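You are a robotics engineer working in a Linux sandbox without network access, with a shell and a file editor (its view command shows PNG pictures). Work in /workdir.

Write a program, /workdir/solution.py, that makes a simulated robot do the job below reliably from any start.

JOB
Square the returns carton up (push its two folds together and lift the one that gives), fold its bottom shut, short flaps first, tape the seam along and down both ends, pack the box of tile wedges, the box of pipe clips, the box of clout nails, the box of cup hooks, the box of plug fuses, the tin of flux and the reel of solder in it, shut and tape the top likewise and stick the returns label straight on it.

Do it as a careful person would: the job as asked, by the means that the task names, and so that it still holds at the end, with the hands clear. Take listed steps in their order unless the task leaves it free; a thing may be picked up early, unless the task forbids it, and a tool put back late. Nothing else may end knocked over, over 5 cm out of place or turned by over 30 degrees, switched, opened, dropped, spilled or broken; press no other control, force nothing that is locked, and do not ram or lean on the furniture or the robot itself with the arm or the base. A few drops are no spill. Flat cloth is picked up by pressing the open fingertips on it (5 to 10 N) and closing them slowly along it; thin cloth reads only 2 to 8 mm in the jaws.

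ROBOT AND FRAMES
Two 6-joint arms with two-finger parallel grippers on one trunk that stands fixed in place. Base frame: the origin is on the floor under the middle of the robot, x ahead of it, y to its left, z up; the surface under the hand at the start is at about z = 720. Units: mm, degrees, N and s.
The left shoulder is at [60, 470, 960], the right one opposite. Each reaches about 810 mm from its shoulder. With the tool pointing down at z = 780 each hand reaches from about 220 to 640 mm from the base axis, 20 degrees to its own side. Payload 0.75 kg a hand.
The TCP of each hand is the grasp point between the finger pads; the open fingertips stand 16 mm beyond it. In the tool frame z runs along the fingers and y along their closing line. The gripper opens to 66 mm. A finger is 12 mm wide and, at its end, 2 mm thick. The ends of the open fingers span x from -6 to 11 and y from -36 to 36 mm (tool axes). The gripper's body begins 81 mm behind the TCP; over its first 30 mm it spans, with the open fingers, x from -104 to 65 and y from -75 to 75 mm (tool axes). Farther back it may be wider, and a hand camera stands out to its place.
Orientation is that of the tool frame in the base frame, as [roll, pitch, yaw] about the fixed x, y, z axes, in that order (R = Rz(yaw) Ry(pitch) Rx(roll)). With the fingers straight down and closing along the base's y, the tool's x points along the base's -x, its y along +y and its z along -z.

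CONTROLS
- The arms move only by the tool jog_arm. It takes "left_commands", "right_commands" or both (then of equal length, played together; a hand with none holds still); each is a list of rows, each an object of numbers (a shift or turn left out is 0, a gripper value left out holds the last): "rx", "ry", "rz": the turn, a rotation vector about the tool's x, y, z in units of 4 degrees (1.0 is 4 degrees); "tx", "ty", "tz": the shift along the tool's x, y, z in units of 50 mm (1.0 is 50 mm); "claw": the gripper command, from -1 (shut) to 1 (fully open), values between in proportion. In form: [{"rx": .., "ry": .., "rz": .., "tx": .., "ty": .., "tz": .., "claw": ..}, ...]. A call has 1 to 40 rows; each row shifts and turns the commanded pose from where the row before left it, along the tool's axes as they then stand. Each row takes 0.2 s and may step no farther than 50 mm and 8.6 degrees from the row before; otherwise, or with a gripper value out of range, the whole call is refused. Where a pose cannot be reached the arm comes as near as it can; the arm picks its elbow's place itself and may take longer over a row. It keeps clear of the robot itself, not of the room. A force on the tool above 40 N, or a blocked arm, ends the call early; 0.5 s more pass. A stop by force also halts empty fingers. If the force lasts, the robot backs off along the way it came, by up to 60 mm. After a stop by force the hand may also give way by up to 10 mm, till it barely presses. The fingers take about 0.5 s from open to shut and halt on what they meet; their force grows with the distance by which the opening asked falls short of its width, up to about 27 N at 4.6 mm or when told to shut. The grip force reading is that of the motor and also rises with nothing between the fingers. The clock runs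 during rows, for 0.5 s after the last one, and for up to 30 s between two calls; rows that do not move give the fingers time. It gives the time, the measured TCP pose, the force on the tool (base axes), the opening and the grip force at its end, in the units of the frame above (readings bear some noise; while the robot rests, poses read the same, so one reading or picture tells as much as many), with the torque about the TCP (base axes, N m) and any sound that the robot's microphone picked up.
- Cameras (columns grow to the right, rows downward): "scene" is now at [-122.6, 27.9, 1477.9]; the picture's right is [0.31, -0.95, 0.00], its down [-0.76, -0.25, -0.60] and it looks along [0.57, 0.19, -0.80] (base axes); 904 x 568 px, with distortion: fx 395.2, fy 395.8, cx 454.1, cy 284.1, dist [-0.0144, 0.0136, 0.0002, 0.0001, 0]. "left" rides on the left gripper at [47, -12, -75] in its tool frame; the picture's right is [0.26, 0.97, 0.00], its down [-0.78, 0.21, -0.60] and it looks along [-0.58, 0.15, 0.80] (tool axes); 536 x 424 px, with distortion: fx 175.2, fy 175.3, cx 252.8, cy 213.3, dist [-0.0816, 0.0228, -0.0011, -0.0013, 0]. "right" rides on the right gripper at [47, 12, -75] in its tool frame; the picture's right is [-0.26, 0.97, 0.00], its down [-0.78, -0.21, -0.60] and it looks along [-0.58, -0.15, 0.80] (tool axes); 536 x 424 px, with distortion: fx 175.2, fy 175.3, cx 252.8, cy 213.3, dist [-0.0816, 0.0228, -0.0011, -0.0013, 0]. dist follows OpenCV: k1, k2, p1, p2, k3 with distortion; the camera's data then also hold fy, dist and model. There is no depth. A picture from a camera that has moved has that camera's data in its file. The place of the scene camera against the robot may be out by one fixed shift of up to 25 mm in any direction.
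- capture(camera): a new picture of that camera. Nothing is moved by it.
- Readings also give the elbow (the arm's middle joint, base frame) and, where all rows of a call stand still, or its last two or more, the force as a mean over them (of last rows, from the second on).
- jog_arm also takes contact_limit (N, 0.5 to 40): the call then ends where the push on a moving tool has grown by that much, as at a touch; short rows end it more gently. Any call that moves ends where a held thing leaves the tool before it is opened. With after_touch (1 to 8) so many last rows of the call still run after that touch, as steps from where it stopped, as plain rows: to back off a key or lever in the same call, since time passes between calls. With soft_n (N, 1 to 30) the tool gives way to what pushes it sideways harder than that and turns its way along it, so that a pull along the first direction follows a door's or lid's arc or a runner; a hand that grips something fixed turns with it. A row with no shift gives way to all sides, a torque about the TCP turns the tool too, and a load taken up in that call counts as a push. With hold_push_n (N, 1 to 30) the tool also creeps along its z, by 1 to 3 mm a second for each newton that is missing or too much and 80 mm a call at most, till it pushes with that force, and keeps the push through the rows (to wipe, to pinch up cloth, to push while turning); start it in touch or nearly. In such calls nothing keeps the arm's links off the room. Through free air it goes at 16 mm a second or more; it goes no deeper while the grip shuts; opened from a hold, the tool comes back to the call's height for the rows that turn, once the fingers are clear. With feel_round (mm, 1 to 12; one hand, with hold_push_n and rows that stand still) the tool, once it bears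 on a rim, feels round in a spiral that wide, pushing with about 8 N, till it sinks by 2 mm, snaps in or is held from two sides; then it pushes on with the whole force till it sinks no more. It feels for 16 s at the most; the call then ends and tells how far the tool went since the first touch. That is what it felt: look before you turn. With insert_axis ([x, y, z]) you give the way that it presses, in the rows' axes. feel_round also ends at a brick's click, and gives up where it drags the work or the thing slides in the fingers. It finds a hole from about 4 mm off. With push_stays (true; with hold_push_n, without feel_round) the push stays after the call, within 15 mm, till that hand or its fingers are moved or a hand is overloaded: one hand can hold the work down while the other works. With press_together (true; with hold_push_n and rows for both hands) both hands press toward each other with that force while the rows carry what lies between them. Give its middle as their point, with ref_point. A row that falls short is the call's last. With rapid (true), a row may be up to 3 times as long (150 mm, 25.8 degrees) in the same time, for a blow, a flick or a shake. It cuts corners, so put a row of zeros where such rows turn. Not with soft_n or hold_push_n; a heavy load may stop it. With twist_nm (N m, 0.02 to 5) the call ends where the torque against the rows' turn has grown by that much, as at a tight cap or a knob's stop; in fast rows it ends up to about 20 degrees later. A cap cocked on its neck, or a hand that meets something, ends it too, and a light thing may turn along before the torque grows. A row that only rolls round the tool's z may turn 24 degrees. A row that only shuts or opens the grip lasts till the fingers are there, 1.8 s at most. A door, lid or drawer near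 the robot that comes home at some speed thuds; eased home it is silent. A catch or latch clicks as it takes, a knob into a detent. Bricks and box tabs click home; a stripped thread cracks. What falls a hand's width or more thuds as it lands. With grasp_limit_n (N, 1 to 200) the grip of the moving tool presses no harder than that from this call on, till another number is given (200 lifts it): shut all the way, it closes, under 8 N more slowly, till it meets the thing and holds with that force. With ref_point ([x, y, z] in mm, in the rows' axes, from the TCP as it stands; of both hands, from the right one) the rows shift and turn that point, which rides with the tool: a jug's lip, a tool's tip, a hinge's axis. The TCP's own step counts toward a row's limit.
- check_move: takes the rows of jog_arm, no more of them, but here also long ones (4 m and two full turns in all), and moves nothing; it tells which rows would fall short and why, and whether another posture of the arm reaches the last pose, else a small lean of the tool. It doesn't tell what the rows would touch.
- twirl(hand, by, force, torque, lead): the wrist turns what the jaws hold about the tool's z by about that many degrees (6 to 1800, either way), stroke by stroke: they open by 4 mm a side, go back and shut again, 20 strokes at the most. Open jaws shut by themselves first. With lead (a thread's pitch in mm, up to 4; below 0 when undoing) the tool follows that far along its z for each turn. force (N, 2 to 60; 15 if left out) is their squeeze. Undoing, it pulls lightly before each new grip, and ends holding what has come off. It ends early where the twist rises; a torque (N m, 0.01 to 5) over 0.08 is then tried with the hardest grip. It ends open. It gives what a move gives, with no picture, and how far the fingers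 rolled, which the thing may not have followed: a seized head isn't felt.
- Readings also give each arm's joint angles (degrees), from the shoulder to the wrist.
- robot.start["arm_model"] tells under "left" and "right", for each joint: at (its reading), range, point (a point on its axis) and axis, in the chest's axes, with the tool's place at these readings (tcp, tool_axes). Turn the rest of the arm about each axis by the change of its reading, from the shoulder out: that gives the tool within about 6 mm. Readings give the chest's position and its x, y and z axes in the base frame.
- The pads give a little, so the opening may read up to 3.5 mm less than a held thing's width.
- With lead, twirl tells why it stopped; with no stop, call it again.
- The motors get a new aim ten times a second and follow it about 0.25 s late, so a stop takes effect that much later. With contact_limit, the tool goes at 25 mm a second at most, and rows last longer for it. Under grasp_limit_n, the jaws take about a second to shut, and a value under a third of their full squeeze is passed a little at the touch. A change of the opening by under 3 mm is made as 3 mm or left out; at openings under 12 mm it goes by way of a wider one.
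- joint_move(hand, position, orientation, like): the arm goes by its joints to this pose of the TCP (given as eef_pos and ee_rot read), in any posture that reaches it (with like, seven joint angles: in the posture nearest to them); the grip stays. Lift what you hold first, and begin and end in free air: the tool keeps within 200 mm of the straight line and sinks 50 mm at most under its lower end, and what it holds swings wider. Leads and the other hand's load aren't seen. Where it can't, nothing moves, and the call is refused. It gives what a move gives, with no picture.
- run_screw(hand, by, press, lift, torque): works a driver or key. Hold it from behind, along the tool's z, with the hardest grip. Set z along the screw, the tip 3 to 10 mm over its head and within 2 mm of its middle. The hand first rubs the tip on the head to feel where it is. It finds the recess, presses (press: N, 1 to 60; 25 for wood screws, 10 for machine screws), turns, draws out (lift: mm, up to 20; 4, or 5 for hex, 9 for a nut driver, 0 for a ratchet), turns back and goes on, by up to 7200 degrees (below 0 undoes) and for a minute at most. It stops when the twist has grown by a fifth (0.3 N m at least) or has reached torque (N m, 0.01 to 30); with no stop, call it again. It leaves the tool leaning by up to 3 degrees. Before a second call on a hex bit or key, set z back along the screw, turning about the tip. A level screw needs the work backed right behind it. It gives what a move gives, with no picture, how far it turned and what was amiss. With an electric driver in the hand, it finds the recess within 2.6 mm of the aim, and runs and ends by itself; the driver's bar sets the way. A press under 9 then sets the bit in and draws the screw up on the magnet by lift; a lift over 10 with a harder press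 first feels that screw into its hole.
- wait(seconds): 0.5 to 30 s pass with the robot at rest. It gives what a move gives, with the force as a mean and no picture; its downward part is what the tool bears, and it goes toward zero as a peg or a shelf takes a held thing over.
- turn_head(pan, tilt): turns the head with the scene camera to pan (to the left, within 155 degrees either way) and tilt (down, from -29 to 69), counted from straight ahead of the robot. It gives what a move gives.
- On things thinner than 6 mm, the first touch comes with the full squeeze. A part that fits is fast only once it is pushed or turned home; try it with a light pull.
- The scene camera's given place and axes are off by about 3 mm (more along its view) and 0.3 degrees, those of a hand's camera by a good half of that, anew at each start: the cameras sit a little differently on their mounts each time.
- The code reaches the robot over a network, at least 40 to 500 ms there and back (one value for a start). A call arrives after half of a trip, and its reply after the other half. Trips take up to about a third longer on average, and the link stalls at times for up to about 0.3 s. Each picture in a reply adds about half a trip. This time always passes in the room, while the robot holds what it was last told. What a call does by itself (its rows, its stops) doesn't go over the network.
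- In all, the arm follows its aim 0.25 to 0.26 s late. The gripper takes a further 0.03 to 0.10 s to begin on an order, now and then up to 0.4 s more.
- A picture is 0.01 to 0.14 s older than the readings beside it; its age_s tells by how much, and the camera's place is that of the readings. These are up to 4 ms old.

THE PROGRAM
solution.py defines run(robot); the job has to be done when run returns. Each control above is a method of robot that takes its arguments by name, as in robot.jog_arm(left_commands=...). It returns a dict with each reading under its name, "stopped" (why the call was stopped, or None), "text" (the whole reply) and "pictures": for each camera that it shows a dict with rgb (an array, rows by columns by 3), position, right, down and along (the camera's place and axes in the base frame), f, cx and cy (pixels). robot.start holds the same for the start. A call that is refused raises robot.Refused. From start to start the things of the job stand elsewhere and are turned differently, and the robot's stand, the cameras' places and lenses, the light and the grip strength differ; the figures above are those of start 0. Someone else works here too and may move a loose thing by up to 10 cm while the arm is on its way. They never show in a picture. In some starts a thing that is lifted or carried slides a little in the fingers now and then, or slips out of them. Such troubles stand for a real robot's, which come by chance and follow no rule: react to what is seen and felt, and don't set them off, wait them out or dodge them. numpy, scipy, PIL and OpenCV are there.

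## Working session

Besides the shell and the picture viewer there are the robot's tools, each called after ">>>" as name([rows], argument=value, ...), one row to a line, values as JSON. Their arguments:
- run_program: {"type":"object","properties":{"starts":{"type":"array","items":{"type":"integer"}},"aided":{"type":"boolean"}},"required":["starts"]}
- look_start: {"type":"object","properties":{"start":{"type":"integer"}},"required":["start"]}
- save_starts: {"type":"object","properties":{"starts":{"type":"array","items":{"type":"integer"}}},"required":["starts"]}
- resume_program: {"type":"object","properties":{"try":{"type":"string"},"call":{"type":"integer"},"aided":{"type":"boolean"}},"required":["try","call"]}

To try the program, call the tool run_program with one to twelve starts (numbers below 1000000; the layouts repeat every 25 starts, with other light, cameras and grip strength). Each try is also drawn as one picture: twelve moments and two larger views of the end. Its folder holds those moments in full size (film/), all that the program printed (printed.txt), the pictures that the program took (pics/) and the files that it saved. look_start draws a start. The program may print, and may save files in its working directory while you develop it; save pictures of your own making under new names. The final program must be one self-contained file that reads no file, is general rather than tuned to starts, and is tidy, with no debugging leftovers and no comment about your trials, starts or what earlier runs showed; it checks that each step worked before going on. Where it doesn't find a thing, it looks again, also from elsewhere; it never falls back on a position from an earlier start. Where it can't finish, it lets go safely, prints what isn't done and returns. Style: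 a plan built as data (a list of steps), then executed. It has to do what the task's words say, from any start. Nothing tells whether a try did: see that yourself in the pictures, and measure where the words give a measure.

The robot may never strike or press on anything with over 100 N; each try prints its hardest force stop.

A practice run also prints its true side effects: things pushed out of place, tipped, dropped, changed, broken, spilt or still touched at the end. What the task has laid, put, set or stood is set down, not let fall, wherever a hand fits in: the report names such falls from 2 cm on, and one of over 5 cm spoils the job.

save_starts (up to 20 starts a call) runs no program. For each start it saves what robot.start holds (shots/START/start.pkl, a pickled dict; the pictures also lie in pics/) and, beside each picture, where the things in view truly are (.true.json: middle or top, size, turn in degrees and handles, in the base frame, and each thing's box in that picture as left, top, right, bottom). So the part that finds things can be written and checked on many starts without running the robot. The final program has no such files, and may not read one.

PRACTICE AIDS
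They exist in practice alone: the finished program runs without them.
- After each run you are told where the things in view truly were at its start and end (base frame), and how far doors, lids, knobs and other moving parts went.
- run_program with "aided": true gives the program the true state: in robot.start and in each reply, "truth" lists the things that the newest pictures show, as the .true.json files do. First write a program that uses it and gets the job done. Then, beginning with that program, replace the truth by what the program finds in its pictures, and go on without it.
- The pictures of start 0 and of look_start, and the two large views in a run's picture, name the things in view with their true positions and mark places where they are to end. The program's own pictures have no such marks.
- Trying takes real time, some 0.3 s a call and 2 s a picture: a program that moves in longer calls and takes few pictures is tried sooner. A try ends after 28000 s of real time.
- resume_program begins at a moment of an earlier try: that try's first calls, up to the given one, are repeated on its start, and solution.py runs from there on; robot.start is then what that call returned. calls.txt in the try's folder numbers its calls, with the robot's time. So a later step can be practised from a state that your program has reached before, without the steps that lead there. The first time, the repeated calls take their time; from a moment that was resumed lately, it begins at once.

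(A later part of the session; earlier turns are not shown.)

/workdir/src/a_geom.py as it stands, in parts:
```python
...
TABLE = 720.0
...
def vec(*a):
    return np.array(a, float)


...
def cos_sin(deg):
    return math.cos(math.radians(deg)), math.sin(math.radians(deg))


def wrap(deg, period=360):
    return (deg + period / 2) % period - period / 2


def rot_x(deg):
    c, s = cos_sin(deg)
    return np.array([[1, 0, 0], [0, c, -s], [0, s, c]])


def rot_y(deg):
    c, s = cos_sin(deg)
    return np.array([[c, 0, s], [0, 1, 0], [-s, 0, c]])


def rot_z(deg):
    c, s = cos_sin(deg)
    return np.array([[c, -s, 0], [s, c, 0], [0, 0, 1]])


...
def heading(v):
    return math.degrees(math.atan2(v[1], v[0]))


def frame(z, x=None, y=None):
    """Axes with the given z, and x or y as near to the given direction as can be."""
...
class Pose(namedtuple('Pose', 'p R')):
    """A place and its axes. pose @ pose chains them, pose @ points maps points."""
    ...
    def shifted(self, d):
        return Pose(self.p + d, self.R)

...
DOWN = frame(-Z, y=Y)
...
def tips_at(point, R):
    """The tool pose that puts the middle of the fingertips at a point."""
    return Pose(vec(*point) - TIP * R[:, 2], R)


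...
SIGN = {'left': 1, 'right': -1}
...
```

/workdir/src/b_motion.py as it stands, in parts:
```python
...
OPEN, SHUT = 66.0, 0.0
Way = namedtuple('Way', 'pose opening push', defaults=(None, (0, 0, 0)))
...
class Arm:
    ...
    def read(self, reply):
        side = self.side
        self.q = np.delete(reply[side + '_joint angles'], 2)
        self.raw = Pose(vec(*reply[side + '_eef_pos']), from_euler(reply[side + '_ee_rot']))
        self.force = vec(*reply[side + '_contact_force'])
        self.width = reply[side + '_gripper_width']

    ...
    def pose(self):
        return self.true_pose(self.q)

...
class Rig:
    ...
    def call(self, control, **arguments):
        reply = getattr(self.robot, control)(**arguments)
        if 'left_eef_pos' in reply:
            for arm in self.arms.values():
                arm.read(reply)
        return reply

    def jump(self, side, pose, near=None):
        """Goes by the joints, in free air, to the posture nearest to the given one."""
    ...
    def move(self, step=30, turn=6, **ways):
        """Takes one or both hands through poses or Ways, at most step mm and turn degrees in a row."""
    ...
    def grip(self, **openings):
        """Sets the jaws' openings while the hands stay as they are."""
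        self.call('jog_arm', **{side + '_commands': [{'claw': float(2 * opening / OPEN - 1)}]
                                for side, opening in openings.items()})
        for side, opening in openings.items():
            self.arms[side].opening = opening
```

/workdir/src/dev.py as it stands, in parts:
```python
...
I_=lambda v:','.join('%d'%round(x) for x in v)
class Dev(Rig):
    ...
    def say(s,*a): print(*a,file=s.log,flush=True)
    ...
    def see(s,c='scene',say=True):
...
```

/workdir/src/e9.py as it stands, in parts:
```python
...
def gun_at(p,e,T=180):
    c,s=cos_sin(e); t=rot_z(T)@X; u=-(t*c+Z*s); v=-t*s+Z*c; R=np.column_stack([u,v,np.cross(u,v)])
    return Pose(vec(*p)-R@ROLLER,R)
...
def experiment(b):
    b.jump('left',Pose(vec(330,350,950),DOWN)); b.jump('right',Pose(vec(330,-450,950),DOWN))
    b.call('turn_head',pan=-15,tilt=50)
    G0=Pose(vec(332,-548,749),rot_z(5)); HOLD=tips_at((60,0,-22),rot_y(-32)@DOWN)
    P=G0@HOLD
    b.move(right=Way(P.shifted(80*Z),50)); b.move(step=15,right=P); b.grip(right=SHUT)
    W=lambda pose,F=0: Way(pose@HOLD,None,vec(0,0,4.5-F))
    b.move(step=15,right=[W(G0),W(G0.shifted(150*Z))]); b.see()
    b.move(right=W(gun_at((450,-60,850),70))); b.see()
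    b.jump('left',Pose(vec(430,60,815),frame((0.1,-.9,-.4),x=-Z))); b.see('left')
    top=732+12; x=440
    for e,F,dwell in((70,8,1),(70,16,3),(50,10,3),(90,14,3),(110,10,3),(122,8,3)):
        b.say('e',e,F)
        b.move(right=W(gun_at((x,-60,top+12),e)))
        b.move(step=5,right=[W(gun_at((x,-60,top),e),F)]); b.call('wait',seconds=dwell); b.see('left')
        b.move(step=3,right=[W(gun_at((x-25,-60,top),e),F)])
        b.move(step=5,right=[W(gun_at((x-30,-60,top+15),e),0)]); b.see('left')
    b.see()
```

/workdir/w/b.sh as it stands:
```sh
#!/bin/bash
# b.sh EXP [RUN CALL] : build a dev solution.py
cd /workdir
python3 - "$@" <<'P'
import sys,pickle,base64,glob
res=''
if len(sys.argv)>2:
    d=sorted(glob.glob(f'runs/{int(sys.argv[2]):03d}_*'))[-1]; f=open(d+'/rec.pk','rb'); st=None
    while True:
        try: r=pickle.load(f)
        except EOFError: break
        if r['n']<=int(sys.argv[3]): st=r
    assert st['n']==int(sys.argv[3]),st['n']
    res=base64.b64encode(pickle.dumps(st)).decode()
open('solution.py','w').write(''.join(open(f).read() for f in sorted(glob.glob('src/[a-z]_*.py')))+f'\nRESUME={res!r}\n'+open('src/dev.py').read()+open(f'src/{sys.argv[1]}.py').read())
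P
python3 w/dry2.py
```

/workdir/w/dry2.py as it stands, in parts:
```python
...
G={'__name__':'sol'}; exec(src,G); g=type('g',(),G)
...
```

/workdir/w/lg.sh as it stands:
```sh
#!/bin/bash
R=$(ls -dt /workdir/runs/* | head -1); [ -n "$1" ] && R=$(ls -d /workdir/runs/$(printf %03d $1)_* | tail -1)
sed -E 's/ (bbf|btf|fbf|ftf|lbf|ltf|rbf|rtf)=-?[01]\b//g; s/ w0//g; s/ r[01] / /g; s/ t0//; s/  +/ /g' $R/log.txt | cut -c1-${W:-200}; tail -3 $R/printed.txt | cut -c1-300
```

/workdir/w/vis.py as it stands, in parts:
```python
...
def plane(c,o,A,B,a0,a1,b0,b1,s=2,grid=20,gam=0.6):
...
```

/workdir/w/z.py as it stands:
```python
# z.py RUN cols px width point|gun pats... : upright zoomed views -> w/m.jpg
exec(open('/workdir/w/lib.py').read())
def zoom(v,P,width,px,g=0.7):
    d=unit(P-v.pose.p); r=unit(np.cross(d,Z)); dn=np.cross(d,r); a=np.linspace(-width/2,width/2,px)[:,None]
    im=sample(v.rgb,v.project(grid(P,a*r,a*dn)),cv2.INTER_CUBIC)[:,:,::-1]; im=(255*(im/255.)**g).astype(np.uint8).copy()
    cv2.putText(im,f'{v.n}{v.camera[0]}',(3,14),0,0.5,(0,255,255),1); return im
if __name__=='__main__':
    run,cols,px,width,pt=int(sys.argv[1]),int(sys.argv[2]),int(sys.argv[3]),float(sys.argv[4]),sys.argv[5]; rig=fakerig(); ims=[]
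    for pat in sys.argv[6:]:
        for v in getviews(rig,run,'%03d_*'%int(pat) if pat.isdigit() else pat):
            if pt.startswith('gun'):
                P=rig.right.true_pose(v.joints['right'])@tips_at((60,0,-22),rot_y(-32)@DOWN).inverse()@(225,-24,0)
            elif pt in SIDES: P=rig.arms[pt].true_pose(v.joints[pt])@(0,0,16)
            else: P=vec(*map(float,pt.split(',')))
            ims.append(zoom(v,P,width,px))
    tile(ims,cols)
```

View /workdir/w/m.jpg

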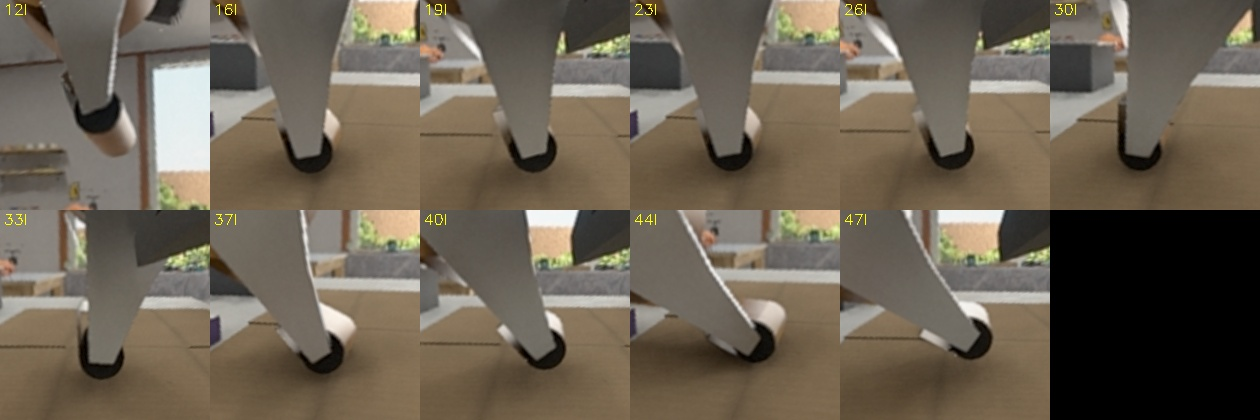

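```bash
cd /workdir; python3 - <<'P'
s=open('src/e9.py').read()
s=s[:s.index("    b.move(right=W(gun_at((450,-60,850)")].replace("rot_y(-32)","rot_y(-36)")+'''    G=Pose(vec(0,0,0),rot_z(39)); G=Pose(vec(480,-160,900)-G@(233.5,-16.5,0),G.R)
    b.move(right=W(G)); b.see()
    R=frame((0,-.9,-.3),x=Z)
    T=lambda d,F=0,x=0: Way(tips_at((480+x,-160+d,900),R),None,vec(0,-F,0))
    b.jump('left',T(50).pose); b.grip(left=SHUT); b.see('left')
    for x in(0,-9,9):
        b.move(step=10,left=T(10,0,x)); b.see('left'); b.move(step=4,left=T(-3,4,x)); b.call('wait',seconds=2); b.see('left'); b.see()
        b.move(step=6,left=T(40,0,x)); b.see('left'); b.see()
'''
open('src/e11.py','w').write(s)
P
w/b.sh e11
```

```text
1 jump L 330,350,956 e 0,0,6 r1 F 0,0,-1 w66
2 jump R 330,-450,954 e 0,0,4 r1 F 0,1,0 w66
4  R 383,-544,821 e 0,0,1 r0 F 0,1,0 w66
   TROUBLE the right hand cannot reach [ 382. -544.  740.]
4  R 383,-544,821 e 0,0,1 r0 F 0,1,0 w66
Traceback (most recent call last):
  File "<string>", line 566, in run
  File "<string>", line 581, in experiment
  File "<string>", line 550, in move
  File "<string>", line 317, in move
  File "<string>", line 300, in trace
  File "<string>", line 241, in solve
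sol.OutOfReach: the right hand cannot reach [ 382. -544.  740.]

   [5s]
```

```bash
cd /workdir; sed -i 's/rot_y(-36)/rot_y(-32)/; s/b.move(right=W(G)); b.see()/HOLD=tips_at((60,0,-22),rot_y(-36)@DOWN); b.move(right=W(G)); b.see()/' src/e11.py; w/b.sh e11
```

```text
   [13l]
14  L 481,-138,919 e 1,-3,14 r1 F 0,0,-1 w66
   [15l]
   TROUBLE the left hand cannot reach [ 480. -148.  905.]
15  L 481,-138,919 e 1,-3,14 r1 F 0,0,-1 w66
Traceback (most recent call last):
  File "<string>", line 566, in run
  File "<string>", line 590, in experiment
  File "<string>", line 550, in move
  File "<string>", line 317, in move
  File "<string>", line 300, in trace
  File "<string>", line 241, in solve
sol.OutOfReach: the left hand cannot reach [ 480. -148.  905.]

   [16s]
```

```bash
cd /workdir; sed -i 's/480,-160,900/450,-110,920/; s/(480+x,-160+d,900)/(450+x,-110+d,920)/' src/e11.py; w/b.sh e11
```

```text
dry ok
```

>>> run_program(starts=[7], aided=true)

```text
start 7: the program ran to its end; ended at 53 s after 40 calls; force stops 0; side effects: returns gun is still touched; picture: runs/027_start7/film.png
truly, at the start (base frame, mm): returns carton middle [390.0, -75.0, 722.0], turned -90.0 degrees; box of tile wedges middle [391.0, 173.0, 738.0], turned -16.0 degrees; returns carton inside top [345.0, -75.0, 808.0], turned -90.0 degrees; box of pipe clips middle [247.0, 144.0, 737.0], turned -10.0 degrees; box of clout nails middle [556.0, 247.0, 736.0], turned 45.0 degrees; box of cup hooks middle [244.0, 295.0, 734.0], turned -54.0 degrees; box of plug fuses middle [572.0, -89.0, 731.0], turned -177.0 degrees; tin of flux middle [621.0, 72.0, 737.0], turned -66.0 degrees; reel of solder middle [452.0, 312.0, 734.0], turned -78.0 degrees; returns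 label middle [615.0, -395.0, 795.0], turned -90.0 degrees; returns carton front bottom flap middle [296.0, -75.0, 722.0], turned to 0.0 degrees (shut 90.0, open 0.0); returns carton left bottom flap middle [300.0, -40.0, 729.0], turned to 0.0 degrees (shut 90.0, open 0.0); returns carton left wall middle [390.0, -40.0, 729.0], turned to 2.0 degrees (shut 90.0, open 0.0); returns carton back bottom flap middle [296.0, -245.0, 732.0], turned to 0.0 degrees (shut 90.0, open 0.0); returns carton back wall middle [390.0, -245.0, 732.0], turned to 178.0 degrees (shut 90.0, open 0.0); returns carton left top flap middle [480.0, -40.0, 729.0], turned to 0.0 degrees (shut 90.0, open 0.0)
truly, at the end (base frame, mm): box of tile wedges middle [391.0, 173.0, 738.0], turned -16.0 degrees; returns carton inside top [345.0, -75.0, 808.0], turned -90.0 degrees; box of pipe clips middle [247.0, 144.0, 737.0], turned -10.0 degrees; box of clout nails middle [556.0, 247.0, 736.0], turned 45.0 degrees; box of cup hooks middle [244.0, 295.0, 734.0], turned -54.0 degrees; box of plug fuses middle [572.0, -89.0, 731.0], turned -177.0 degrees; tin of flux middle [621.0, 72.0, 737.0], turned -66.0 degrees; reel of solder middle [452.0, 312.0, 734.0], turned -78.0 degrees; returns label middle [615.0, -395.0, 795.0], turned -90.0 degrees; red tape gun middle [321.0, -170.0, 919.0], turned 39.0 degrees; returns carton back bottom flap middle [296.0, -245.0, 732.0], turned to 0.0 degrees (shut 90.0, open 0.0); returns carton left top flap middle [480.0, -40.0, 729.0], turned to 0.0 degrees (shut 90.0, open 0.0); returns carton back wall middle [390.0, -245.0, 732.0], turned to 178.0 degrees (shut 90.0, open 0.0); returns carton left wall middle [390.0, -40.0, 729.0], turned to 2.0 degrees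 (shut 90.0, open 0.0); returns carton front bottom flap middle [296.0, -75.0, 722.0], turned to 0.0 degrees (shut 90.0, open 0.0); returns carton left bottom flap middle [300.0, -40.0, 729.0], turned to 0.0 degrees (shut 90.0, open 0.0)
truly, parts that move: returns carton front bottom flap turns from 90 (shut) to 0 (open) degrees: 0 at the start, 0 to 0 on the way, 0 at the end; returns carton left bottom flap turns from 90 (shut) to 0 (open) degrees: 0 at the start, 0 to 0 on the way, 0 at the end; returns carton left wall turns from 90 (shut) to 0 (open) degrees: 2 at the start, 2 to 2 on the way, 2 at the end; returns carton back bottom flap turns from 90 (shut) to 0 (open) degrees: 0 at the start, 0 to 0 on the way, 0 at the end; returns carton back wall turns from 90 (shut) to 0 (open) degrees: 178 at the start, 178 to 178 on the way, 178 at the end; returns carton left top flap turns from 90 (shut) to 0 (open) degrees: 0 at the start, 0 to 0 on the way, 0 at the end; returns carton back top flap turns from 90 (shut) to 0 (open) degrees: 0 at the start, 0 to 0 on the way, 0 at the end; returns carton front top flap turns from 90 (shut) to 0 (open) degrees: 0 at the start, 0 to 0 on the way, 0 at the end
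```

```bash
cd /workdir; w/lg.sh | sed -E 's/C 390,-75,722 y-90//; s/ (bw=178|lw=2|rw=2)//g' | grep -v '^ \[[0-9]*[lrs]\] *$' | tail -n +7 | grep -v 'l\]'; python3 w/z.py 27 5 250 110 450,-110,920 '*left'
```

```text
 [8s]  gun 424,-523,896 t4 h333,-548,902
9 R 296,-212,911 e -2,1,0 F -1,-3,-4 w22
 [10s]  gun 319,-171,919 t1 h258,-243,918
11 jump L 449,-45,926 e -1,-1,1 F -3,4,1 w66
12 grip L 451,-46,927 e 1,-1,2 F -3,2,2
14 L 450,-85,925 e 0,0,0 F -4,4,1
16 L 451,-96,926 e 1,2,0 F -3,8,2
 [19s] gun 325,-175,919 t1 h260,-244,919
20 L 450,-56,925 e 0,-2,0 F 5,-4,-2
 [22s] gun 321,-171,919 t1 h258,-243,919
23 L 440,-85,924 e -1,0,-1 F -4,4,1
25 L 445,-96,925 e 4,2,0 F -3,8,2
 [28s] gun 326,-176,919 t1 h261,-245,918
29 L 440,-55,925 e -1,0,0 F 5,-4,-2
 [31s] gun 321,-171,919 t1 h258,-242,918
32 L 460,-84,924 e 1,1,-1 F -5,4,1
34 L 462,-97,926 e 3,1,1 F -4,7,1
 [37s] gun 326,-175,919 t1 h261,-244,918
38 L 461,-55,926 e 2,-1,1 F 5,-4,-2
 [40s] gun 321,-171,919 t1 h259,-242,918
(500, 1250, 3)
```

View /workdir/w/m.jpg

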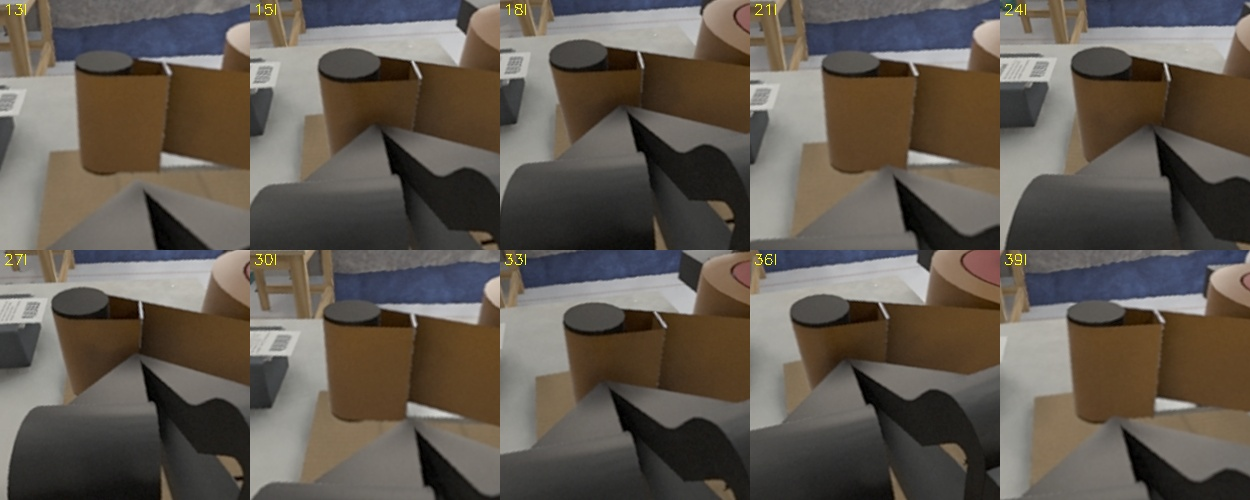

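```bash
cd /workdir
cat > src/e12.py <<'P'
def carton(b):
    t=b.T['returns carton']; return Pose(vec(*t['centre'][:2],TABLE),rot_z(t['yaw']+90))
def stop(K,th,F=0,gap=0,up=0,pitch=0):
    c,s=cos_sin(th); d=np.interp(th,(30,65,92),(-3,6,28)); tilt=np.interp(th,(60,92),(26,45))
    p=vec(0,120-max(d,0)*c+2+4*s*(th>30)+gap,4+d*s+up) if th>30 else vec(0,122+gap,1+up)
    return Way(tips_at(K@p,K.R@rot_x(-tilt)@rot_y(-pitch)@DOWN),SHUT,K.R@vec(0,-F,-2*(th<30 and F>0)))
def vee(K,th,Fy=0,Fz=0,gap=0,up=0,pitch=0,tau=20):
    c,s=cos_sin(th); top=11+170*s; lap=min(66*cos_sin(tau)[1],top-1)
    y=-120-170*c-3.5*s+lap*min(c/s,cos_sin(tau+5)[1]/cos_sin(tau+5)[0])*min(1,th/9)**2
    R=K.R@rot_x(tau)@rot_y(-pitch)@DOWN
    return Way(tips_at(K@(0,y-gap,top-lap+up)+33*R[:,1],R),OPEN,K.R@vec(0,Fy,-Fz))
def experiment(b):
    b.jump('left',Pose(vec(330,350,950),DOWN)); b.jump('right',Pose(vec(330,-450,950),DOWN))
    b.call('turn_head',pan=-10,tilt=50); b.grip(left=SHUT); b.see()
    b.T.setdefault('returns carton',dict(centre=[390,-75,722],yaw=-90,seen=0))
    K=carton(b); b.move(left=stop(K,2,0,10,60),right=vee(K,2,0,0,10,60))
    b.move(step=10,left=[stop(K,2,0,8,12),stop(K,2,0,8,1)],right=[vee(K,2,0,0,8,12),vee(K,2,0,0,8,1)])
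    b.move(step=5,left=[stop(K,2),stop(K,2,22)],right=[vee(K,2),vee(K,2,22,1)])
    b.move(step=4,left=[stop(K,2,22)],right=[vee(K,4,22,0,0,5),vee(K,9,22,0,0,8)]); b.see()
    f=lambda t:max(4,3/cos_sin(t)[1]); g=lambda t:np.interp(t,(10,50,80,92,110),(1,2,3,8,8))
    for ths in((12,15,20,25,30,40,50),(60,70,80,86,92)):
        b.move(step=10,turn=3,left=[stop(K,t,f(t)*(t<85)) for t in ths],right=[vee(K,t,f(t),g(t),pitch=t/6) for t in ths]); b.see()
    b.move(step=15,left=[stop(K,92,0,25,30),stop(K,92,0,120,150)]); b.see()
    b.move(left=Pose(vec(330,350,950),DOWN))
    for hold in(10,0):
        b.move(step=10,right=[vee(K,t,2,7,pitch=15) for t in(92,100,110,120,127,133)]); b.see()
        if hold: b.call('wait',seconds=hold); b.see()
        b.move(step=10,right=[vee(K,t,1,4,pitch=15) for t in(127,120,110,100,90,80)]+[vee(K,t,0,0,5,5,pitch=15) for t in(70,60)]); b.see()
P
w/b.sh e12
```

```text
dry ok
```

>>> run_program(starts=[7], aided=true)

```text
start 7: the program ran to its end; ended at 63 s after 27 calls; force stops 0; side effects: returns back is still touched; picture: runs/028_start7/film.png
truly, at the start (base frame, mm): returns carton middle [390.0, -75.0, 722.0], turned -90.0 degrees; box of tile wedges middle [391.0, 173.0, 738.0], turned -16.0 degrees; returns carton inside top [345.0, -75.0, 808.0], turned -90.0 degrees; box of pipe clips middle [247.0, 144.0, 737.0], turned -10.0 degrees; box of clout nails middle [556.0, 247.0, 736.0], turned 45.0 degrees; box of cup hooks middle [244.0, 295.0, 734.0], turned -54.0 degrees; box of plug fuses middle [572.0, -89.0, 731.0], turned -177.0 degrees; tin of flux middle [621.0, 72.0, 737.0], turned -66.0 degrees; reel of solder middle [452.0, 312.0, 734.0], turned -78.0 degrees; returns label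 middle [615.0, -395.0, 795.0], turned -90.0 degrees; returns carton front bottom flap middle [296.0, -75.0, 722.0], turned to 0.0 degrees (shut 90.0, open 0.0); returns carton left bottom flap middle [300.0, -40.0, 729.0], turned to 0.0 degrees (shut 90.0, open 0.0); returns carton left wall middle [390.0, -40.0, 729.0], turned to 2.0 degrees (shut 90.0, open 0.0); returns carton back bottom flap middle [296.0, -245.0, 732.0], turned to 0.0 degrees (shut 90.0, open 0.0); returns carton back wall middle [390.0, -245.0, 732.0], turned to 178.0 degrees (shut 90.0, open 0.0); returns carton left top flap middle [480.0, -40.0, 729.0], turned to 0.0 degrees (shut 90.0, open 0.0)
truly, at the end (base frame, mm): returns carton middle [389.0, -79.0, 722.0], turned -88.0 degrees; box of tile wedges middle [393.0, 177.0, 738.0], turned -15.0 degrees; returns carton inside top [345.0, -80.0, 808.0], turned -88.0 degrees; box of pipe clips middle [247.0, 144.0, 737.0], turned -10.0 degrees; box of clout nails middle [556.0, 247.0, 736.0], turned 45.0 degrees; box of cup hooks middle [244.0, 295.0, 734.0], turned -54.0 degrees; tin of flux middle [621.0, 72.0, 737.0], turned -66.0 degrees; reel of solder middle [452.0, 312.0, 734.0], turned -78.0 degrees; returns label middle [615.0, -395.0, 795.0], turned -90.0 degrees; returns carton right wall middle [393.0, -230.0, 803.0], turned to 69.9 degrees (shut 90.0, open 0.0); returns carton back wall middle [391.0, -137.0, 885.0], turned to 110.1 degrees (shut 90.0, open 0.0); returns carton right bottom flap middle [304.0, -232.0, 803.0], turned to -0.0 degrees (shut 90.0, open 0.0); returns carton right top flap middle [483.0, -227.0, 803.0], turned to -0.0 degrees (shut 90.0, open 0.0); returns carton back bottom flap middle [297.0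, -140.0, 885.0], turned to 0.0 degrees (shut 90.0, open 0.0); returns carton back top flap middle [485.0, -135.0, 885.0], turned to 0.0 degrees (shut 90.0, open 0.0); returns carton front bottom flap middle [296.0, -82.0, 723.0], turned to 1.0 degrees (shut 90.0, open 0.0)
truly, parts that move: returns carton front bottom flap turns from 90 (shut) to 0 (open) degrees: 0 at the start, 0 to 1 on the way, 1 at the end; returns carton left bottom flap turns from 90 (shut) to 0 (open) degrees: 0 at the start, 0 to 0 on the way, 0 at the end; returns carton left wall turns from 90 (shut) to 0 (open) degrees: 2 at the start, 2 to 95.7 on the way, 90 at the end; returns carton back bottom flap turns from 90 (shut) to 0 (open) degrees: 0 at the start, 0 to 0 on the way, 0 at the end; returns carton back wall turns from 90 (shut) to 0 (open) degrees: 178 at the start, 45 to 178 on the way, 110.1 at the end; returns carton left top flap turns from 90 (shut) to 0 (open) degrees: 0 at the start, 0 to 0 on the way, 0 at the end; returns carton back top flap turns from 90 (shut) to 0 (open) degrees: 0 at the start, 0 to 0 on the way, 0 at the end; returns carton right bottom flap turns from 90 (shut) to 0 (open) degrees: -0 at the start, -0 to -0 on the way, -0 at the end
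```

```bash
cd /workdir; w/lg.sh | tail -n +4
```

```text
 [5s] C 390,-75,722 y-90 bw=178
6 L 388,65,797 e -2,1,2 F -2,2,2 R 391,-350,807 e 1,-1,0 F -2,0,2 w66
7 L 389,61,736 e -1,-1,0 F -2,3,2 R 392,-346,748 e 2,1,0 F 0,0,2 w66
8 L 390,53,735 e 0,-1,-1 F -4,24,3 R 390,-338,747 e 0,1,0 F -2,-22,4 w66
9 L 391,53,735 e 1,-1,-1 F -3,24,4 R 391,-336,768 e 1,-9,-1 F -1,-24,-3 w66
 [10s] C 391,-77,722 y-90 bw=171 lw=9
11 L 390,58,735 e 0,2,-5 F 1,2,-6 R 385,-271,864 e -3,0,-1 F 0,-2,-2 w66
 [12s] C 388,-74,722 y-90 bw=129 lw=51
13 L 391,69,755 e 1,6,-8 F 3,-1,-6 R 386,-164,907 e 0,4,3 F -1,-4,11 w66
 [14s] C 390,-66,734 y-90 t6 bw=84 lw=96 rw=96
15 L 390,183,914 e 0,0,1 F 2,-1,-2
 [16s] C 389,-66,722 y-90 bw=90 lw=90 rw=90
17 L 333,351,949 e 3,1,-1 F 4,-1,-2
18 R 380,-76,853 e -6,1,-6 F -5,-4,7 w66
 [19s] C 387,-80,722 y-90 bw=45 rw=135
 [21s] C 388,-78,722 y-90 bw=45 rw=135
22 R 389,-253,891 e 3,-1,5 F 0,0,6 w66
 [23s] C 392,-77,722 y-89 bw=110
24 R 380,-77,854 e -6,0,-5 F -4,-4,6 w66
 [25s] C 387,-80,722 y-89 bw=45 rw=135
26 R 389,-253,892 e 3,-1,5 F 1,0,4 w66
 [27s] C 389,-79,722 y-88 bw=110
```

```bash
cd /workdir; python3 - <<'P'
s=open('src/e12.py').read()
s=s[:s.index("def experiment")]+'''
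def parts(b):
    for n,t in b.T.items():
        if t['seen']==b.n and 'flap' in n: b.say('     ',n[15:],I_(t['pivot']),t['axis'],t['now'])
def experiment(b):
    K=carton(b)
    b.move(step=10,right=[vee(K,t,1,4,pitch=15) for t in(127,120,110,100,90)]+[vee(K,90,0,0,0,5,pitch=15),vee(K,90,0,0,40,25,pitch=15),vee(K,90,0,0,80,60,pitch=15)]); b.see()
    b.call('wait',seconds=5); b.see()
    K=carton(b); th=180-b.T['returns carton back wall']['now']; y=-170*cos_sin(th)[0]
    def P(x,z,p,yaw=0): return tips_at(K@(rot_z(yaw)@vec(x,y*(p<30),z)),K.R@rot_z(yaw)@frame(rot_y(p)@X,x=-Y))
    b.jump('right',P(-170,260,15)); b.move(right=P(-165,180,15)); b.see('right'); b.move(step=10,right=P(-107,172,15)); b.see('right'); b.grip(right=SHUT); b.see()
    h=lambda a:244*cos_sin(a)[1]+176*cos_sin(a)[0]
    b.move(step=15,right=[P(-107+194*a/90,h(a)+12,15+a*75/90) for a in(10,20,30,45)]); b.see()
    b.move(step=15,right=[P(-107+194*a/90,315,15+a*75/90) for a in(60,75,90)]); b.see(); parts(b)
    b.move(step=15,right=[P(87,315,90,a) for a in(-30,-60,-90)]); b.see(); parts(b)
    b.move(step=15,right=[P(87,300,70,-90)]); b.see(); parts(b)
'''
open('src/e13.py','w').write(s)
P
w/b.sh e13 28 21
```

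```text
   [32s]
33  R 370,-77,1050 e 2,1,8 r1 F -3,-4,7 w66
   [34s]
   TROUBLE the right hand cannot reach [ 457.  -78. 1051.]
34  R 370,-77,1050 e 2,1,8 r1 F -3,-4,7 w66
Traceback (most recent call last):
  File "<string>", line 566, in run
  File "<string>", line 592, in experiment
  File "<string>", line 550, in move
  File "<string>", line 317, in move
  File "<string>", line 300, in trace
  File "<string>", line 241, in solve
sol.OutOfReach: the right hand cannot reach [ 457.  -78. 1051.]

   [35s]
```

```bash
cd /workdir; python3 - <<'P'
s=open('src/e13.py').read()
s=s.replace("def P(x,z,p,yaw=0): return tips_at(K@(rot_z(yaw)@vec(x,y*(p<30),z))","def P(x,z,p,yaw=0,dy=0): return tips_at(K@(rot_z(yaw)@vec(x,y,z)+dy*Y)")
s=s[:s.index("    b.move(step=15,right=[P(-107+194*a/90,h(a)")]+'''    b.move(step=15,right=[P(-107+194*a/90,h(a)+12,15+a*60/90,0,-a) for a in(10,20,30,45)]); b.see(); parts(b)
    b.move(step=15,right=[P(-107+194*a/90,315,15+a*60/90,-(a-45),-a) for a in(60,75,90)]); b.see(); parts(b)
    b.move(step=15,right=[P(87,315,75,a,-90) for a in(-60,-90)]); b.see(); parts(b)
'''
open('src/e13.py','w').write(s)
P
w/b.sh e13 28 21
```

```text
   [32s]
33  R 368,-5,1066 e 1,-3,26 r3 F -3,-4,7 w66
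   [34s]
   TROUBLE the right hand cannot reach [ 466.  -54. 1049.]
34  R 368,-5,1066 e 1,-3,26 r3 F -3,-4,7 w66
Traceback (most recent call last):
  File "<string>", line 566, in run
  File "<string>", line 592, in experiment
  File "<string>", line 550, in move
  File "<string>", line 317, in move
  File "<string>", line 300, in trace
  File "<string>", line 241, in solve
sol.OutOfReach: the right hand cannot reach [ 466.  -54. 1049.]

   [35s]
```

>>> run_program(starts=[])

```text
refused: 1 to 12 whole numbers below 1000000
```

>>> resume_program(try="runs/028_start7", call=21, aided=true)

```text
start 7: the program ran to its end; ended at 77 s after 17 calls; force stops 0; side effects: returns back bottom is still touched; picture: runs/029_start7/film.png
truly, at the start (base frame, mm): returns carton middle [390.0, -75.0, 722.0], turned -90.0 degrees; box of tile wedges middle [391.0, 173.0, 738.0], turned -16.0 degrees; returns carton inside top [345.0, -75.0, 808.0], turned -90.0 degrees; box of pipe clips middle [247.0, 144.0, 737.0], turned -10.0 degrees; box of clout nails middle [556.0, 247.0, 736.0], turned 45.0 degrees; box of cup hooks middle [244.0, 295.0, 734.0], turned -54.0 degrees; box of plug fuses middle [572.0, -89.0, 731.0], turned -177.0 degrees; tin of flux middle [621.0, 72.0, 737.0], turned -66.0 degrees; reel of solder middle [452.0, 312.0, 734.0], turned -78.0 degrees; returns label middle [615.0, -395.0, 795.0], turned -90.0 degrees; returns carton front bottom flap middle [296.0, -75.0, 722.0], turned to 0.0 degrees (shut 90.0, open 0.0); returns carton left bottom flap middle [300.0, -40.0, 729.0], turned to 0.0 degrees (shut 90.0, open 0.0); returns carton left wall middle [390.0, -40.0, 729.0], turned to 2.0 degrees (shut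 90.0, open 0.0); returns carton back bottom flap middle [296.0, -245.0, 732.0], turned to 0.0 degrees (shut 90.0, open 0.0); returns carton back wall middle [390.0, -245.0, 732.0], turned to 178.0 degrees (shut 90.0, open 0.0); returns carton left top flap middle [480.0, -40.0, 729.0], turned to 0.0 degrees (shut 90.0, open 0.0)
truly, at the end (base frame, mm): returns carton middle [400.0, -121.0, 887.0], turned 179.0 degrees; box of tile wedges middle [393.0, 177.0, 738.0], turned -15.0 degrees; returns carton inside top [403.0, -190.0, 956.0], turned 179.0 degrees; box of pipe clips middle [247.0, 144.0, 737.0], turned -10.0 degrees; box of clout nails middle [556.0, 247.0, 736.0], turned 45.0 degrees; box of cup hooks middle [244.0, 295.0, 734.0], turned -54.0 degrees; box of plug fuses middle [572.0, -89.0, 731.0], turned -177.0 degrees; tin of flux middle [621.0, 72.0, 737.0], turned -66.0 degrees; reel of solder middle [452.0, 312.0, 734.0], turned -78.0 degrees; returns label middle [615.0, -395.0, 795.0], turned -90.0 degrees; returns carton back bottom flap middle [399.0, -259.0, 1030.0], turned to -1.7 degrees (shut 90.0, open 0.0); returns carton back wall middle [393.0, -286.0, 940.0], turned to 92.4 degrees (shut 90.0, open 0.0); returns carton right bottom flap middle [281.0, -174.0, 1007.0], turned to -0.0 degrees (shut 90.0, open 0.0); returns carton left bottom flap middle [524.0, -179.0, 992.0], turned to -0.0 degrees (shut 90.0, open 0.0); returns carton front bottom flap middle [407.0, -94.0, 977.0], turned to 1.2 degrees (shut 90.0, open 0.0); returns carton right wall middle [275.0, -201.0, 921.0], turned to 87.6 degrees (shut 90.0, open 0.0)
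truly, parts that move: returns carton front bottom flap turns from 90 (shut) to 0 (open) degrees: 0 at the start, 0 to 1.2 on the way, 1.2 at the end; returns carton left bottom flap turns from 90 (shut) to 0 (open) degrees: 0 at the start, 0 to 0 on the way, -0 at the end; returns carton left wall turns from 90 (shut) to 0 (open) degrees: 2 at the start, 2 to 135 on the way, 87.6 at the end; returns carton back bottom flap turns from 90 (shut) to 0 (open) degrees: 0 at the start, -5.4 to 1 on the way, -1.7 at the end; returns carton back wall turns from 90 (shut) to 0 (open) degrees: 178 at the start, 45 to 178 on the way, 92.4 at the end; returns carton left top flap turns from 90 (shut) to 0 (open) degrees: 0 at the start, 0 to 0 on the way, 0 at the end; returns carton back top flap turns from 90 (shut) to 0 (open) degrees: 0 at the start, 0 to 0 on the way, 0 at the end; returns carton front top flap turns from 90 (shut) to 0 (open) degrees: 1 at the start, 0.9 to 1 on the way, 0.9 at the end
```

```bash
cd /workdir; w/lg.sh
```

```text
22 R 383,-258,962 e 0,-2,-2 F 2,1,-1 w66
 [23s] C 387,-81,722 y-90 bw=87 rw=93
 [25s] C 387,-81,722 y-90 bw=87 rw=93
26 jump R 201,-69,987 e -1,3,3 F 0,0,1 w66
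27 R 207,-73,907 e 1,-1,3 F -1,1,0 w66
 [28r] C 380,-82,722 y-94 bw=87 rw=93
29 R 265,-72,895 e 0,0,-1 F -1,1,2 w66
 [30r] C 380,-82,722 y-94 bw=87 rw=93
31 grip R 267,-69,903 e 2,3,7 r2 F -1,-1,12 w4
 [32s] C 380,-82,722 y-94 bbf=-5 bw=86 rw=94
33 R 366,-117,1040 e 0,0,-1 F 0,0,-4 w2
 [34s] C 327,-112,833 y-92 t44 bw=92 lw=88 rw=88
 back bottom flap 410,-115,994 [-0.04, -1.0, 0.05] -1.1
 front bottom flap 290,-109,868 [0.04, 1.0, -0.05] 1.2
 right bottom flap 348,-234,934 [-0.69, 0.04, -0.72] -0.0
 left bottom flap 358,9,923 [0.69, -0.04, 0.72] -0.0
35 R 454,-225,1050 e 2,-2,0 F -4,-3,-3 w2
 [36s] C 364,-125,889 y-137 t73 bbf=-2 bw=92 lw=88 rw=88
 back bottom flap 467,-235,989 [-0.72, -0.69, 0.06] -1.7
 front bottom flap 355,-112,937 [0.72, 0.69, -0.06] 1.2
 right bottom flap 323,-258,967 [-0.64, 0.71, -0.3] -0.0
 left bottom flap 500,-91,952 [0.64, -0.71, 0.3] -0.0
37 R 395,-254,1049 e -1,0,-1 F 5,3,-1 w2
 [38s] C 400,-121,887 y179 t73 bbf=-2 bw=92 rw=88
 back bottom flap 397,-271,988 [-1.0, 0.02, 0.06] -1.7
 front bottom flap 404,-106,936 [1.0, -0.02, -0.06] 1.2
 right bottom flap 278,-187,966 [0.04, 0.95, -0.3] -0.0
 left bottom flap 522,-192,950 [-0.04, -0.95, 0.3] -0.0
```

```bash
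cd /workdir
python3 - <<'P'
s=open('src/e13.py').read()
s=s[:s.index("def experiment")]+'''
def standing(b):
    T={n[15:]:t for n,t in b.T.items() if t['seen']==b.n and 'bottom flap' in n}
    for n,d in(('front',87),('back',-87),('left',122),('right',-122)):
        t=T.get(n+' bottom flap')
        if t:
            a=vec(*t['axis'])*b.up; inward=np.cross(Z,a)*-1; c=vec(*t['pivot'])+inward*abs(d)
            yaw=heading(a)+(90 if abs(d)>100 else 0); return Pose(vec(c[0],c[1],TABLE),rot_z(wrap(yaw,180)))
def push(C,side,end,al,r=40,gap=0,F=0,lean=17,off=20,half=122,H=184):
    c,s=cos_sin(al); n=vec(end*c,0,s); p=vec(end*(half-r*s),-SIGN[side]*off,H+r*c)+n*(4+gap)
    z=rot_x(-SIGN[side]*lean)@rot_y(end*8)@-Z
    return Way(tips_at(C@p,C.R@frame(z,x=SIGN[side]*Y)),SHUT,C.R@(-n*F))
def experiment(b):
    b.up=1
    R=frame(-Z,x=-X)@rot_y(0)
    R=rot_y(-3.4)@rot_z(-90)@frame(-Z,x=-Y)
    b.move(step=15,right=tips_at((400,-167,1020),R)); b.see(); parts(b)
    b.move(step=8,right=Way(tips_at((400,-167,964),R),None,vec(0,0,-2))); b.see(); parts(b)
    b.grip(right=30); b.move(right=tips_at((400,-167,1050),R)); b.see(); parts(b)
    C=Pose(vec(400,-80,TABLE),np.eye(3))
    try: C=standing(b) or C
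    except Exception as e: b.say(e)
    b.say(C.p,heading(C.R[:,0]))
    P=lambda al,**k:dict(left=[push(C,'left',-1,a,**k) for a in al],right=[push(C,'right',1,a,**k) for a in al])
    b.move(right=tips_at((420,-250,1080),R))
    for h,e in(('left',-1),('right',1)): b.jump(h,push(C,h,e,0,gap=35).pose.shifted(110*Z))
    b.move(**P([0],gap=35)); b.move(step=8,**P([0],gap=16)); b.see()
    for al in((0,15,30),(45,60),(75,90)): b.move(step=6,**P(al,F=3)); b.see()
    b.move(step=8,**P((75,60,45,30,15,0))); b.move(**P([0],gap=30)); b.see()
'''
open('src/e14.py','w').write(s)
P
w/b.sh e14 29 38
```

```text
41  R 397,-166,979 e -2,1,-1 r0 F 5,3,-1 w2
   [42s]
43 grip R 397,-166,979 e -2,1,-1 r0 F 5,3,-1 w2
44  R 397,-166,1079 e -2,1,13 r2 F 5,3,-1 w2
   [45s]
[400. -80. 720.] 0.0
46  R 415,-253,1108 e -4,-3,12 r1 F 5,3,-1 w2
Traceback (most recent call last):
  File "<string>", line 566, in run
  File "<string>", line 608, in experiment
  File "<string>", line 553, in jump
  File "<string>", line 278, in jump
sol.OutOfReach: the left hand cannot reach [ 237.  -95. 1069.]

   [47s]
```

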